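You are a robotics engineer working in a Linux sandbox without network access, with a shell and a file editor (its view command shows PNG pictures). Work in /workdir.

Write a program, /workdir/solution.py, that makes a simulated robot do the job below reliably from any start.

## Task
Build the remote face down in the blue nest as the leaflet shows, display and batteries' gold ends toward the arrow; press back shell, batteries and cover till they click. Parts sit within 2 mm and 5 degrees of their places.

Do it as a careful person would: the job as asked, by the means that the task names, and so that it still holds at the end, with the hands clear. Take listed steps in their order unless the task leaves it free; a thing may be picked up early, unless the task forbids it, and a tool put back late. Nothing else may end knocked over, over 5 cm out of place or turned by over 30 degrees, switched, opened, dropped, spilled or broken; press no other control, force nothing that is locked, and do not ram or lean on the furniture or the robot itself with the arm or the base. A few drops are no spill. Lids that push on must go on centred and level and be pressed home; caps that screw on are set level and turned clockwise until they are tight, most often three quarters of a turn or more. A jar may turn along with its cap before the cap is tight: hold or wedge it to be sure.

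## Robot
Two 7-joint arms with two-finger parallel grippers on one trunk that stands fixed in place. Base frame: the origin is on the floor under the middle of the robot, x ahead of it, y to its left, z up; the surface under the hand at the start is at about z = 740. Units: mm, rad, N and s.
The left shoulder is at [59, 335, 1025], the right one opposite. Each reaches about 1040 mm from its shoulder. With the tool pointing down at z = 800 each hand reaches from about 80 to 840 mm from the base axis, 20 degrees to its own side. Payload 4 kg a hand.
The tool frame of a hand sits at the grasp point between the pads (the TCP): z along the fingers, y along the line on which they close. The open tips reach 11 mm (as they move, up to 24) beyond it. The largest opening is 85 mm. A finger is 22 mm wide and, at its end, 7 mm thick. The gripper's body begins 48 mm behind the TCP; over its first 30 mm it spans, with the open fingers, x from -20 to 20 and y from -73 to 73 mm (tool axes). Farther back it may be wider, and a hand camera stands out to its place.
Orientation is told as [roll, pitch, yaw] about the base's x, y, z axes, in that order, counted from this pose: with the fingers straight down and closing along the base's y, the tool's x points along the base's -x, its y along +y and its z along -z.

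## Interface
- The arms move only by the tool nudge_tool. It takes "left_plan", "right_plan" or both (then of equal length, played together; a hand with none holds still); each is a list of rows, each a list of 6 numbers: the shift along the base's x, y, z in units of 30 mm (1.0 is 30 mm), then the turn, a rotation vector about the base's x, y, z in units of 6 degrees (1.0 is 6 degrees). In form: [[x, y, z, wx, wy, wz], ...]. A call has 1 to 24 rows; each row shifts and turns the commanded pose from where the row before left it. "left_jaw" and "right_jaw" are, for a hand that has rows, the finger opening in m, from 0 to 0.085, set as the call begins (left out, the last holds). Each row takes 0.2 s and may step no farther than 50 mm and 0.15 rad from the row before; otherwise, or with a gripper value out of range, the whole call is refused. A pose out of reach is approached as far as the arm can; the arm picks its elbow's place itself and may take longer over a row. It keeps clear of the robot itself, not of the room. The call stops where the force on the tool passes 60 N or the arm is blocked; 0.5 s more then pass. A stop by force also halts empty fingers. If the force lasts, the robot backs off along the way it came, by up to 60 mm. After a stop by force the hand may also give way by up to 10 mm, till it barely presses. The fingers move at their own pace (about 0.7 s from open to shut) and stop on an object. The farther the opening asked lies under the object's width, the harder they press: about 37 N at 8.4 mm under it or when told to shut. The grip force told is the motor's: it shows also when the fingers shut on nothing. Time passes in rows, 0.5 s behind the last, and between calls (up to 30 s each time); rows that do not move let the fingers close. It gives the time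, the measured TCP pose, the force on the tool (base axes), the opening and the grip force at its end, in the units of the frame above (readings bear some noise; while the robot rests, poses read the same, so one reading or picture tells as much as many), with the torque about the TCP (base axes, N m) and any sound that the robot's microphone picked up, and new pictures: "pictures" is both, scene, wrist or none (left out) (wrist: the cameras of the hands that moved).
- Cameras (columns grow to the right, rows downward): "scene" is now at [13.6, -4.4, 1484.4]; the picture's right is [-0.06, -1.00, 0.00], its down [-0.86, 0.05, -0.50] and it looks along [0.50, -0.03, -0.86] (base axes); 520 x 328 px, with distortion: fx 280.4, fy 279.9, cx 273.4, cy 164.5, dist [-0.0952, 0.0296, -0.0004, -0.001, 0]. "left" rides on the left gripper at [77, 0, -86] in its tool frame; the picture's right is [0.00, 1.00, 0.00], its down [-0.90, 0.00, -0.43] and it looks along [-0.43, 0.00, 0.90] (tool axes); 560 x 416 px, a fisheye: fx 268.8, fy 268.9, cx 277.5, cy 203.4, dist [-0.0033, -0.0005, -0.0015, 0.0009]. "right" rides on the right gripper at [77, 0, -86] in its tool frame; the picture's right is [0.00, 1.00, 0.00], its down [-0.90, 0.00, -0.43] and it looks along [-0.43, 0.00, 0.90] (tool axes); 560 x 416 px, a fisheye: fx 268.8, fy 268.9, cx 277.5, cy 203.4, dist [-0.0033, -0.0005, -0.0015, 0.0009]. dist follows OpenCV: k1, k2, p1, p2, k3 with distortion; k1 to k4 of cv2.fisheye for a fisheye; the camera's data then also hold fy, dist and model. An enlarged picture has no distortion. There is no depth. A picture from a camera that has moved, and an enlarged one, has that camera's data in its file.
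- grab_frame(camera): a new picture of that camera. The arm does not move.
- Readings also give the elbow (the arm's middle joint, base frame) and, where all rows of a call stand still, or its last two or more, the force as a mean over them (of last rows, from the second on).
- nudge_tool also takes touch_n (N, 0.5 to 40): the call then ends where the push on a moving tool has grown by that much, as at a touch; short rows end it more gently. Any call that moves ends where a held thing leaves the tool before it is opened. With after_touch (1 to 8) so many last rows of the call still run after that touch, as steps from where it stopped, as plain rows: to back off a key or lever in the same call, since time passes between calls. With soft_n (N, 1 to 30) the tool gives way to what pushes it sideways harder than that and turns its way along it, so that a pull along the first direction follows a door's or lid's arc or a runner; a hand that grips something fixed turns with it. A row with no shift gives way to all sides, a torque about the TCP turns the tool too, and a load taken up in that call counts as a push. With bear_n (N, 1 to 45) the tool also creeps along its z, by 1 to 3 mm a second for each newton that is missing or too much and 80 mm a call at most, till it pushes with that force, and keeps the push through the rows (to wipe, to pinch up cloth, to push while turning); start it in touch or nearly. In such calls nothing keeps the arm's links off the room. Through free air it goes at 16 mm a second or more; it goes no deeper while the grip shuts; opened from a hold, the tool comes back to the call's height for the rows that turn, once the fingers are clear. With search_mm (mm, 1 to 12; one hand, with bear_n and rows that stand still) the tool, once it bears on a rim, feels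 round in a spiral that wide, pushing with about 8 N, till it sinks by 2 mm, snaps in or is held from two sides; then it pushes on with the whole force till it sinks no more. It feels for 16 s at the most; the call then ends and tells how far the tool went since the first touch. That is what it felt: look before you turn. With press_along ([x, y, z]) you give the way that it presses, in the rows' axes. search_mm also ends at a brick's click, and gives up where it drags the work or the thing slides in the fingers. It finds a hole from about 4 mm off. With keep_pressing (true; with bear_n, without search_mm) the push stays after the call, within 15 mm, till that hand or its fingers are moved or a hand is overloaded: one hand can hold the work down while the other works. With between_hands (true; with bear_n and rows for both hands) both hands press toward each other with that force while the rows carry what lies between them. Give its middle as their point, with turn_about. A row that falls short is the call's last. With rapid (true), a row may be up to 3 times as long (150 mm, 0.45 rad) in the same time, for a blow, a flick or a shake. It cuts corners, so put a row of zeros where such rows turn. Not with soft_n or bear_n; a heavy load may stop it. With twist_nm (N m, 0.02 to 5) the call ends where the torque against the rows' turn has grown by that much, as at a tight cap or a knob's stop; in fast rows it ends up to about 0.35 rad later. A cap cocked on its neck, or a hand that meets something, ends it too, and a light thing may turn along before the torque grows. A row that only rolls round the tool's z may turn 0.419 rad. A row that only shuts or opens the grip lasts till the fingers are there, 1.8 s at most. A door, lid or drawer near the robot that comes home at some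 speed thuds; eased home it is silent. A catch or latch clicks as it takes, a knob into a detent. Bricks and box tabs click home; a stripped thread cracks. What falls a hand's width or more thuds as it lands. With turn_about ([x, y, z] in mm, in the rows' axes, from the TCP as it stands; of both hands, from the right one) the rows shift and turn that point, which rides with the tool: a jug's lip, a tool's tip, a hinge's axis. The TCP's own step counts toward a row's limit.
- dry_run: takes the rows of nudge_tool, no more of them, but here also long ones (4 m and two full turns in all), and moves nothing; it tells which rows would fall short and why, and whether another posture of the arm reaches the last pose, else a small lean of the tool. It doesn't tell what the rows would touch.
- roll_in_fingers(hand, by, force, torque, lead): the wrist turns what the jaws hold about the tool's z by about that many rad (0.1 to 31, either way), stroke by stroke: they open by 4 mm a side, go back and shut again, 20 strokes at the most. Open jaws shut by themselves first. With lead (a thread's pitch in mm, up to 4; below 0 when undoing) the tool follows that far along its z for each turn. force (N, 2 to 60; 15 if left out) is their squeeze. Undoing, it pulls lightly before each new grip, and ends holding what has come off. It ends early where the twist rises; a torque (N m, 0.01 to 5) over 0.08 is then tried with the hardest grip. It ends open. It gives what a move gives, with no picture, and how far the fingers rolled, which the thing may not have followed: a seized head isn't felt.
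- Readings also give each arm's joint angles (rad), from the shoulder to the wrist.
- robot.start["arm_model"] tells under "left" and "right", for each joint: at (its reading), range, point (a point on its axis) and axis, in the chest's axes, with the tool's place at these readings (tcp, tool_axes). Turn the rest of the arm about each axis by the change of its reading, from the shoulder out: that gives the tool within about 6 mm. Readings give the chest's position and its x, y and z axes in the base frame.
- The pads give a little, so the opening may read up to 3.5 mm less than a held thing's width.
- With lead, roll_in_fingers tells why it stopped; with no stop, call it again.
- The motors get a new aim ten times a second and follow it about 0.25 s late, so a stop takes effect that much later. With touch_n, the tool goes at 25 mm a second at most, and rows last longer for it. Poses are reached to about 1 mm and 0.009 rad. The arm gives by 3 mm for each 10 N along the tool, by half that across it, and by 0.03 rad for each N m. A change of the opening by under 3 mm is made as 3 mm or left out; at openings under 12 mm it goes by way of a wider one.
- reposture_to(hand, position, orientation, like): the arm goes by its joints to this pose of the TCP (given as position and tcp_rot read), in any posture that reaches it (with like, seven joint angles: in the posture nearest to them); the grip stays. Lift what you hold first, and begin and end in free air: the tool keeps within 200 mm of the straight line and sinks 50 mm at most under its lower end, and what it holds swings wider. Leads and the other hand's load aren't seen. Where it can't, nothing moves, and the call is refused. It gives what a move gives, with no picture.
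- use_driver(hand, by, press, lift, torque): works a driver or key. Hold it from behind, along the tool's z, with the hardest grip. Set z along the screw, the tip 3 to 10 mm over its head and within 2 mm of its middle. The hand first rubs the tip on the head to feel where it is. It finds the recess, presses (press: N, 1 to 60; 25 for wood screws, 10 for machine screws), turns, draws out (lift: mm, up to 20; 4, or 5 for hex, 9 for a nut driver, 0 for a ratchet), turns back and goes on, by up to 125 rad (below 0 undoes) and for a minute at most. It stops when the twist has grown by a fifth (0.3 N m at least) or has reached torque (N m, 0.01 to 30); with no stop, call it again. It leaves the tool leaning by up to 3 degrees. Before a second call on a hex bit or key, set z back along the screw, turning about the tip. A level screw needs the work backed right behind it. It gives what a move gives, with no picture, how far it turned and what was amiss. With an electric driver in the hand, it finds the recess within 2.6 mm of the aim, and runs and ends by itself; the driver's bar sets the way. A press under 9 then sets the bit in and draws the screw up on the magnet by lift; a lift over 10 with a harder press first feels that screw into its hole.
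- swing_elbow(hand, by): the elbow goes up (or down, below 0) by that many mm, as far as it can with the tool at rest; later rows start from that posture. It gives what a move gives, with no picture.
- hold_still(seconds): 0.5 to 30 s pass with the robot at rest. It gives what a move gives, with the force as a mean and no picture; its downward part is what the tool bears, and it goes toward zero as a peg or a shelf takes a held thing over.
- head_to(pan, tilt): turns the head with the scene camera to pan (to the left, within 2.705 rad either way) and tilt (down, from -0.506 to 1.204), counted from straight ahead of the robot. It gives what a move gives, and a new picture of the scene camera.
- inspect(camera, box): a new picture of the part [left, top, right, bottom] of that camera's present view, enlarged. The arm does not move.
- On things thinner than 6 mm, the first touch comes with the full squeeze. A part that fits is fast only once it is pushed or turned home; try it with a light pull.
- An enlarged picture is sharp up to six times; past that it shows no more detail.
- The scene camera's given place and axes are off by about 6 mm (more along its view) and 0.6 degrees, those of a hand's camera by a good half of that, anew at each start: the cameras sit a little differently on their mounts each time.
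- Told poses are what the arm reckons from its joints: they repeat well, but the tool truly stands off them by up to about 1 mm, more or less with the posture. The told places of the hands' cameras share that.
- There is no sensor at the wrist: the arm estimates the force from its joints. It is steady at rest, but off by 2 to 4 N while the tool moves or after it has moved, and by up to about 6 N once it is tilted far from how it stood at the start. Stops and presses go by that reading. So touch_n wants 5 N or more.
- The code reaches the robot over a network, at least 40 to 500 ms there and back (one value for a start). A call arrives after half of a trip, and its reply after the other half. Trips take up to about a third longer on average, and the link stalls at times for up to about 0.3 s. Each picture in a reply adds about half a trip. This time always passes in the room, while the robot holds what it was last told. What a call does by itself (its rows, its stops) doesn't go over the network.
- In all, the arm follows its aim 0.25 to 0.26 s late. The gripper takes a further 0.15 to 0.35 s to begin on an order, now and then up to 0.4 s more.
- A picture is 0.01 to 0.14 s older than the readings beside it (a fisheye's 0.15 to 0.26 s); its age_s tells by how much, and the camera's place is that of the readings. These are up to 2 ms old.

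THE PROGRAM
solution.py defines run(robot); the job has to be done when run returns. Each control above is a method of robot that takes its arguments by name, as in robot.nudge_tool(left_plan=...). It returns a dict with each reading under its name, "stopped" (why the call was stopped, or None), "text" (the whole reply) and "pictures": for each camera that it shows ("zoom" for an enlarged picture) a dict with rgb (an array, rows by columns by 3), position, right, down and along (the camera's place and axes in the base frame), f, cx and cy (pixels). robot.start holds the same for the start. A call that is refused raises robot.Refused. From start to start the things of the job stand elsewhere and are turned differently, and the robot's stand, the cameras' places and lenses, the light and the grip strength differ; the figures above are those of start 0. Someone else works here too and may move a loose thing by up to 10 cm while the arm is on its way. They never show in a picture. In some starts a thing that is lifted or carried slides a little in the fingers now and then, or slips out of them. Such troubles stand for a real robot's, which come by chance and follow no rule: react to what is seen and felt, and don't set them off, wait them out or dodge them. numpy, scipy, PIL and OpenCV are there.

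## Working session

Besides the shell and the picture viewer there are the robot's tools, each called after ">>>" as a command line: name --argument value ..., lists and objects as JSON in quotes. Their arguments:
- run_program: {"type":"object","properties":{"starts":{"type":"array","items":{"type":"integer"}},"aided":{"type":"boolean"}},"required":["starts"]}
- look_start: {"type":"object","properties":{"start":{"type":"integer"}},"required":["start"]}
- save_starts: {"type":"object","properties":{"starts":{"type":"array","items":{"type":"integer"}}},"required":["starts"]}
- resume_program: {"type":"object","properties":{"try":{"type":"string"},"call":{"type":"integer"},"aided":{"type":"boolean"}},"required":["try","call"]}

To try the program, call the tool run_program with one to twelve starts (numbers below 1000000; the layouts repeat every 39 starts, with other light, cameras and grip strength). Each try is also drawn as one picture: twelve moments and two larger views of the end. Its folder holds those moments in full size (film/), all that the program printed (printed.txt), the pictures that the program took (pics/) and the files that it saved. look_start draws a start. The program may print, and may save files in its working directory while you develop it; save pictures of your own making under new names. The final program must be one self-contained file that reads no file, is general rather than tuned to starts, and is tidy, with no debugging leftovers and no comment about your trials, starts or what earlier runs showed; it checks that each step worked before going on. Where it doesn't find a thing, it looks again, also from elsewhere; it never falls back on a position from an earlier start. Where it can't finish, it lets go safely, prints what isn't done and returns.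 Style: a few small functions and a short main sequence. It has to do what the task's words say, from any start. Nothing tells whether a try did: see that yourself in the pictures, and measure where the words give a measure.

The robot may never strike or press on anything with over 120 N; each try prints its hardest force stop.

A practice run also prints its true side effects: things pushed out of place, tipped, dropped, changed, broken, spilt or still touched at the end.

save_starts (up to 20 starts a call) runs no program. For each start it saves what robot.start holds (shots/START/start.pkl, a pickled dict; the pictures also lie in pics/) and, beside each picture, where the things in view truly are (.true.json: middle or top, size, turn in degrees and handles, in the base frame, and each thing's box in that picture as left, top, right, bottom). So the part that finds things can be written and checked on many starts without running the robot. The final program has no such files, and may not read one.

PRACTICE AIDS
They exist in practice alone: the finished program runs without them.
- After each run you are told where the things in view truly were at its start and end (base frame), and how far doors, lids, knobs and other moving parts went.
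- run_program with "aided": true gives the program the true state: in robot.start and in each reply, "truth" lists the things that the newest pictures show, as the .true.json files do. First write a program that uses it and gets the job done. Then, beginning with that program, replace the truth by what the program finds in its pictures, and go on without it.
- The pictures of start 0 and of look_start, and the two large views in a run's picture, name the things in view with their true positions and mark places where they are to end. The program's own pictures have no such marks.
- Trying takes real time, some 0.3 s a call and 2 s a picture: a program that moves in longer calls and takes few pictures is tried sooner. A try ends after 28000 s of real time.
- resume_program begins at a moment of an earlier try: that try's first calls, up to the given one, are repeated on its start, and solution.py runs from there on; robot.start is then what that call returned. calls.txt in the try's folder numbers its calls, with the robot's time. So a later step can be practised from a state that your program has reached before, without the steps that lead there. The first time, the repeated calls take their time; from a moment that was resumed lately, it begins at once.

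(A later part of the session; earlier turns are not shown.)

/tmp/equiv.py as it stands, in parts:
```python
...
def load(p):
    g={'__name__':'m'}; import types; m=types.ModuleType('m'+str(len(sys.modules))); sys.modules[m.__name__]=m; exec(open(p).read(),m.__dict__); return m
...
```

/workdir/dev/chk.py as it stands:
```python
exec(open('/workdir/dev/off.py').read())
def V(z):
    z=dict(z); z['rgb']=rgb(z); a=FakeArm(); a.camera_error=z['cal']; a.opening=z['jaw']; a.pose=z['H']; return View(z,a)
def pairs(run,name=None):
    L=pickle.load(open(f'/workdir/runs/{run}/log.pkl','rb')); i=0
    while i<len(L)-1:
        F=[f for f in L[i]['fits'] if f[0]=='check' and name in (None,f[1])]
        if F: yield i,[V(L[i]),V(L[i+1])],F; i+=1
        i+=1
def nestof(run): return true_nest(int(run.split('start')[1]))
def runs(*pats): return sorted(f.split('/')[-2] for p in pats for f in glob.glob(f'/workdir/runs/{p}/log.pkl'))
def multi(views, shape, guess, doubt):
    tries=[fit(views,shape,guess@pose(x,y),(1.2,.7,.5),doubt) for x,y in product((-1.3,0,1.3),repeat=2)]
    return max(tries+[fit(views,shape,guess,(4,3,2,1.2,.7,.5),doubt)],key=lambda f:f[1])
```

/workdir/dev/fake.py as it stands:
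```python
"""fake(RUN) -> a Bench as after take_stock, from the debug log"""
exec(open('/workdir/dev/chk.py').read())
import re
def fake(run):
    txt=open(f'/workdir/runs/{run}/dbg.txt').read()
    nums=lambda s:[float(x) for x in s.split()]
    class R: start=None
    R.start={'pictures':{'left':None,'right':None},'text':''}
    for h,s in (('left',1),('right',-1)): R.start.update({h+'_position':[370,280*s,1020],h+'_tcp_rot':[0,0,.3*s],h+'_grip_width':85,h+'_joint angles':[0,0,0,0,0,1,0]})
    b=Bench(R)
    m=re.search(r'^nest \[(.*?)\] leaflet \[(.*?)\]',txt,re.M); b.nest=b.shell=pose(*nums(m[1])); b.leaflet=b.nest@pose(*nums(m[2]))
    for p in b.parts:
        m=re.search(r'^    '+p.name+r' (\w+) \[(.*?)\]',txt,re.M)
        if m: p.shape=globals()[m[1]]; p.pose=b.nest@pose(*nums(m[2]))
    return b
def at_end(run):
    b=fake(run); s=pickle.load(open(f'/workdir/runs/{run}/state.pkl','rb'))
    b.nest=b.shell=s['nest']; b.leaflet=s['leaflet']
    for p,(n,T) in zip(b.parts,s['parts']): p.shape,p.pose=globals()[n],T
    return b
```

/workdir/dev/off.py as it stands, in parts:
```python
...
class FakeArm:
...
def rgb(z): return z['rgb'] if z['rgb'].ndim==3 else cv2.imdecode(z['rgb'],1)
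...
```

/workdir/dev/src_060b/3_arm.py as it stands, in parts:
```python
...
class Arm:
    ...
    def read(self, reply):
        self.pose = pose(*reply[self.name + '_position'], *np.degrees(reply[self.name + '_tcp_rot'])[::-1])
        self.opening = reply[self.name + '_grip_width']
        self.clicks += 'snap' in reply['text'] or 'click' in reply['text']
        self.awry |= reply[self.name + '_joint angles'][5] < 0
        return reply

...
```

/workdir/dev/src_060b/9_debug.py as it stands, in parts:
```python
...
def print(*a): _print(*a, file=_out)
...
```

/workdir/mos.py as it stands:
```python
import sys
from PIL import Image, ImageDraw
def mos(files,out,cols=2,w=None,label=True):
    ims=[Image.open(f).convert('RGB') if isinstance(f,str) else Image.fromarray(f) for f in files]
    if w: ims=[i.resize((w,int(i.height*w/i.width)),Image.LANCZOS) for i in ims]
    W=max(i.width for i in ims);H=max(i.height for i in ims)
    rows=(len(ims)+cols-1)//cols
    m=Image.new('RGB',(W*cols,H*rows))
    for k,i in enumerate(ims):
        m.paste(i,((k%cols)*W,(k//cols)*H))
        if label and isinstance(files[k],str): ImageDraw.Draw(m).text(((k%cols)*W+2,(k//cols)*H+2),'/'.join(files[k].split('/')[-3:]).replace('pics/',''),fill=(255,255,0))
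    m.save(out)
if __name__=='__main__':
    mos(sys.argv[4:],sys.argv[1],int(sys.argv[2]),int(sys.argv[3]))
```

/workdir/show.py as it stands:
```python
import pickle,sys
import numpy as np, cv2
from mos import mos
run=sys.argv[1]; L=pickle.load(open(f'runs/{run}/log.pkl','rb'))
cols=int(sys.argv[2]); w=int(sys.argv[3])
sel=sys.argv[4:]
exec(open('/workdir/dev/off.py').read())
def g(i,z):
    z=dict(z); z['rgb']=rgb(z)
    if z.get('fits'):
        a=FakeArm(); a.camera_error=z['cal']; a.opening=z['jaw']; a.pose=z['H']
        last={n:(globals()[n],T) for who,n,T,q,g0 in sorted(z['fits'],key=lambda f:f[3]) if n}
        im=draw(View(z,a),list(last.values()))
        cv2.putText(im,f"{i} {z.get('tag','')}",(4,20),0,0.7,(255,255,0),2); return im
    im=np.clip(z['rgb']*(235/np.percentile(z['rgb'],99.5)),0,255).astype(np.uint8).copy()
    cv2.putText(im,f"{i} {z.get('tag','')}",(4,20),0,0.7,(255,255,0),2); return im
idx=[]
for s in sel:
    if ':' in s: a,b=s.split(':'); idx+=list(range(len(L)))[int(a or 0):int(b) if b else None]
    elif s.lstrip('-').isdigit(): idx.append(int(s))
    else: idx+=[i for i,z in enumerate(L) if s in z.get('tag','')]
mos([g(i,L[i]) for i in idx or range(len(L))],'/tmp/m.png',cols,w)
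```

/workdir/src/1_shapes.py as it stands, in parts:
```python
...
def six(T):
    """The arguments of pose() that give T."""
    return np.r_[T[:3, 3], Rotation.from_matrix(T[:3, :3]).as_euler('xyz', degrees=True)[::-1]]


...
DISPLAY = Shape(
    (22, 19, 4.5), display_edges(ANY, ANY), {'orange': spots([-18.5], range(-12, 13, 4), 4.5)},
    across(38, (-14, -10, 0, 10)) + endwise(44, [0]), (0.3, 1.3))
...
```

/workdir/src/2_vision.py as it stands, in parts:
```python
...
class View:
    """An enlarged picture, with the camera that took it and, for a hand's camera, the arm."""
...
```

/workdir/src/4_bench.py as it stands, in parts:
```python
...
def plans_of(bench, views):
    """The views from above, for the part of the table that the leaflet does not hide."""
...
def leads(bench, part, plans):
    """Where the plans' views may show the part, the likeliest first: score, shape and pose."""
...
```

```bash
cd /workdir && cat > dev/t_flip3.py <<'E'
exec(open('/workdir/dev/fake.py').read())
def V(L,i):
    z=dict(L[i]); z['rgb']=rgb(z); a=FakeArm(); a.camera_error=z['cal']; a.opening=z['jaw']; a.pose=z['H']; return View(z,a)
def show(b,L,s): 
    d=b.parts[1]; d.pose=None
    return [(round(float(sc),2),'D' if sh is DISPLAY else 'U',six(inv(b.nest)@T).round().astype(int).tolist()) for sc,sh,T in leads(b,d,plans_of(b,[V(L,i) for i in s]))][:3]
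run='057_start85'; b=at_end(run); L=pickle.load(open(f'runs/{run}/log.pkl','rb'))
for s in [(51,52),(53,54),range(59,67)]: print(run,s,show(b,L,s))
for f in sorted(glob.glob('runs/05[789]_start*')+glob.glob('runs/060_start*')):
    run=f[5:]; b=fake(run); L=pickle.load(open(f'runs/{run}/log.pkl','rb'))
    print(run,show(b,L,range(8)),flush=True)
E
python dev/t_flip3.py; python show.py 057_start85 2 600 51 52
```

```text
057_start85 (51, 52) []
057_start85 (53, 54) [(0.63, 'U', [3, -65, -4, 87, 1, 6]), (0.43, 'U', [-2, -68, 2, 177, -12, -1]), (0.22, 'D', [53, -311, -11, -144, 5, -1])]
057_start85 range(59, 67) [(0.57, 'U', [-2, -68, 1, 178, -10, -3]), (0.24, 'U', [3, -70, -7, 89, -5, -7]), (0.16, 'D', [80, -289, -10, 36, 7, 12])]
057_start101 [(0.44, 'D', [51, 213, -3, 0, 3, 0]), (0.25, 'D', [16, 215, -7, -180, 10, -2]), (0.2, 'U', [187, 508, -12, 92, 1, -4])]
057_start110 [(0.39, 'D', [60, 213, -7, 0, -1, 0]), (0.35, 'D', [23, 215, -5, 179, 6, 4]), (0.29, 'D', [20, 209, 4, -178, -6, 5])]
057_start78 [(0.34, 'D', [54, 215, 0, -1, 0, -1]), (0.21, 'D', [17, 214, 0, -178, 5, -4]), (0.14, 'U', [-6, 65, -1, 89, 5, 12])]
057_start85 [(0.56, 'D', [52, 215, -2, 0, 0, 0]), (0.27, 'D', [14, 215, 6, -177, -15, -2]), (0.16, 'U', [191, 439, 9, 105, -11, 0])]
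057_start86 [(0.37, 'D', [46, 216, 1, 1, 5, -8]), (0.28, 'D', [10, 204, 5, -178, 3, 11]), (0.23, 'D', [9, 216, 7, 178, -6, 14])]
057_start92 [(0.41, 'D', [52, 219, -4, 1, 4, 1]), (0.23, 'D', [18, 214, -7, -172, 4, -16]), (0.21, 'U', [-232, 158, -10, 106, -11, 1])]
057_start94 [(0.48, 'D', [47, 219, 3, 0, 0, 1]), (0.24, 'D', [12, 222, 0, 178, -2, -1]), (0.18, 'U', [188, 439, 11, 99, -6, 1])]
058_start117 [(0.43, 'D', [54, 216, -1, -1, 0, -1]), (0.22, 'D', [17, 217, -2, 180, 6, -5]), (0.2, 'U', [192, 442, -8, 1, 0, -2])]
058_start124 [(0.41, 'D', [53, 215, 1, 0, 0, 0]), (0.25, 'D', [16, 216, 7, 177, -11, 2]), (0.2, 'D', [51, 208, 5, -2, 3, 4])]
058_start125 [(0.44, 'D', [50, 214, 5, 0, 1, -10]), (0.23, 'D', [15, 207, 5, -176, 9, 5]), (0.18, 'U', [184, 437, -9, 92, 1, 1])]
058_start69 [(0.39, 'D', [53, 217, -3, 0, -12, 2]), (0.24, 'D', [16, 217, -1, 180, 7, 0]), (0.19, 'U', [-156, 186, -12, 148, 3, -5])]
058_start74 [(0.51, 'D', [-400, 394, 8, 178, 4, -3]), (0.3, 'D', [54, 216, -6, 2, 5, 2]), (0.28, 'U', [-30, 81, -6, 135, 0, 8])]
058_start77 [(0.54, 'D', [46, 214, 7, 1, 3, 0]), (0.27, 'D', [11, 214, 3, -179, 3, -1]), (0.19, 'U', [191, 440, -16, 97, -4, 2])]
058_start89 [(0.42, 'D', [49, 220, 2, 0, 1, -1]), (0.24, 'D', [15, 224, -1, 179, 8, 7]), (0.23, 'U', [8, 276, -8, 133, -7, 14])]
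059_start108 [(0.4, 'D', [55, 213, -4, 0, -5, 0]), (0.22, 'D', [19, 214, -2, -180, 6, -2]), (0.16, 'U', [192, 439, -16, 99, -6, 3])]
059_start52 [(0.31, 'D', [51, 208, -2, -10, 4, -1]), (0.18, 'U', [-116, 254, -6, 6, -7, -24]), (0.18, 'D', [9, 209, 5, 170, 10, -2])]
059_start54 [(0.35, 'D', [48, 218, 11, 6, 1, -2]), (0.19, 'D', [50, 223, -8, 10, 6, 8]), (0.18, 'D', [14, 215, 5, -172, 8, -5])]
059_start56 [(0.41, 'D', [47, 243, -7, 4, 3, -15]), (0.21, 'D', [12, 238, -8, -176, 3, 20]), (0.16, 'U', [184, 513, 2, 107, -13, -2])]
059_start57 [(0.5, 'D', [42, 211, 5, -1, 1, -1]), (0.3, 'D', [6, 214, -10, 179, 15, 0]), (0.3, 'D', [7, 211, 3, 179, 11, 0])]
059_start58 [(0.38, 'D', [50, 210, 2, 0, 3, -1]), (0.23, 'U', [183, 425, 22, 93, -1, 16]), (0.2, 'U', [183, 504, 15, 110, -13, 3])]
059_start59 [(0.44, 'D', [44, 215, -3, 0, 3, 0]), (0.26, 'U', [167, 508, 17, 26, 9, 17]), (0.23, 'U', [197, 437, -6, 92, 1, 2])]
060_start131 [(0.42, 'D', [52, 210, 5, -1, 4, -2]), (0.26, 'U', [-237, 160, -16, 109, 17, 7]), (0.21, 'D', [16, 205, 4, -172, 2, -11])]
060_start133 [(0.48, 'D', [46, 222, 6, 0, 1, 1]), (0.24, 'D', [11, 225, 3, -179, 0, -4]), (0.19, 'D', [11, 223, 11, -180, 1, -3])]
060_start140 [(0.36, 'D', [51, 218, 1, 0, 5, -1]), (0.23, 'D', [16, 218, -1, -178, 9, -2]), (0.2, 'D', [55, 213, -15, -2, -2, -7])]
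060_start149 [(0.39, 'D', [48, 217, 3, 0, 2, -2]), (0.34, 'D', [13, 217, 1, 179, 6, 2]), (0.22, 'D', [13, 201, 0, 179, 4, -8])]
060_start156 [(0.44, 'D', [48, 211, 2, 0, -1, -2]), (0.29, 'D', [51, 207, -7, 2, -5, -9]), (0.24, 'D', [53, 215, -12, 1, -11, 1])]
060_start163 [(0.49, 'D', [48, 215, -4, 0, 1, 0]), (0.27, 'D', [11, 216, 2, 176, -14, 2]), (0.25, 'D', [13, 214, -7, -179, 9, 0])]
060_start164 [(0.43, 'D', [46, 218, 6, 0, 2, -12]), (0.23, 'D', [11, 210, 6, -179, 4, 12]), (0.15, 'U', [181, 444, -13, 6, 11, 2])]
```

View /tmp/m.png

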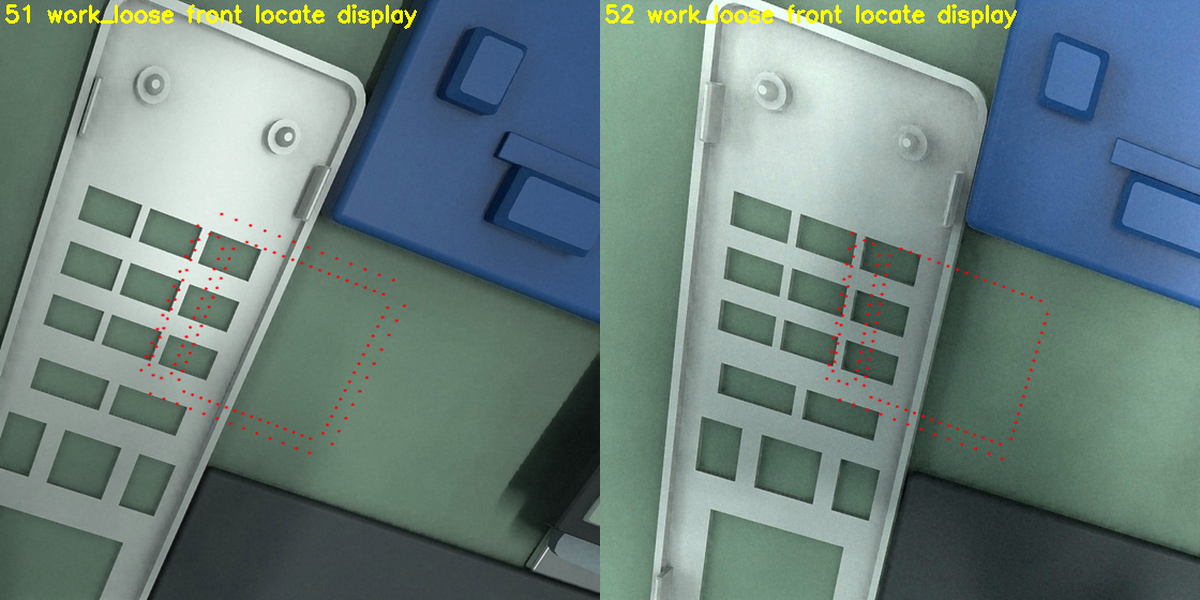

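```bash
cd /workdir && ls && ls dev
```

```text
__pycache__
build.sh
crop.py
dev
lg.sh
mos.py
pics
refit.py
resid.py
runs
shots
show.py
solution.py
src
start0
truth.py
aid.py
arm0.py
cal.pkl
chk.py
e_156.py
e_16.py
e_7.py
e_gap.py
e_step.py
e_vee.py
e_vise.py
ed.py
elb.py
exp_full.py
exp_ir.py
exp_lift.py
exp_pull.py
exp_survey.py
fake.py
fitdims.py
geo.py
lib0.py
mkexp.sh
mv.py
off.py
overl.py
resume.py
src_038
src_057
src_059
src_060b
src_ctx4
src_ctx5
src_ctx8
st_window.py
stop_display.py
sum.sh
t_flip.py
t_flip2.py
t_flip3.py
t_shell.py
t_wedge.py
t_wheld.py
t_wheld2.py
task_with_pull.py
wcrop.py
```

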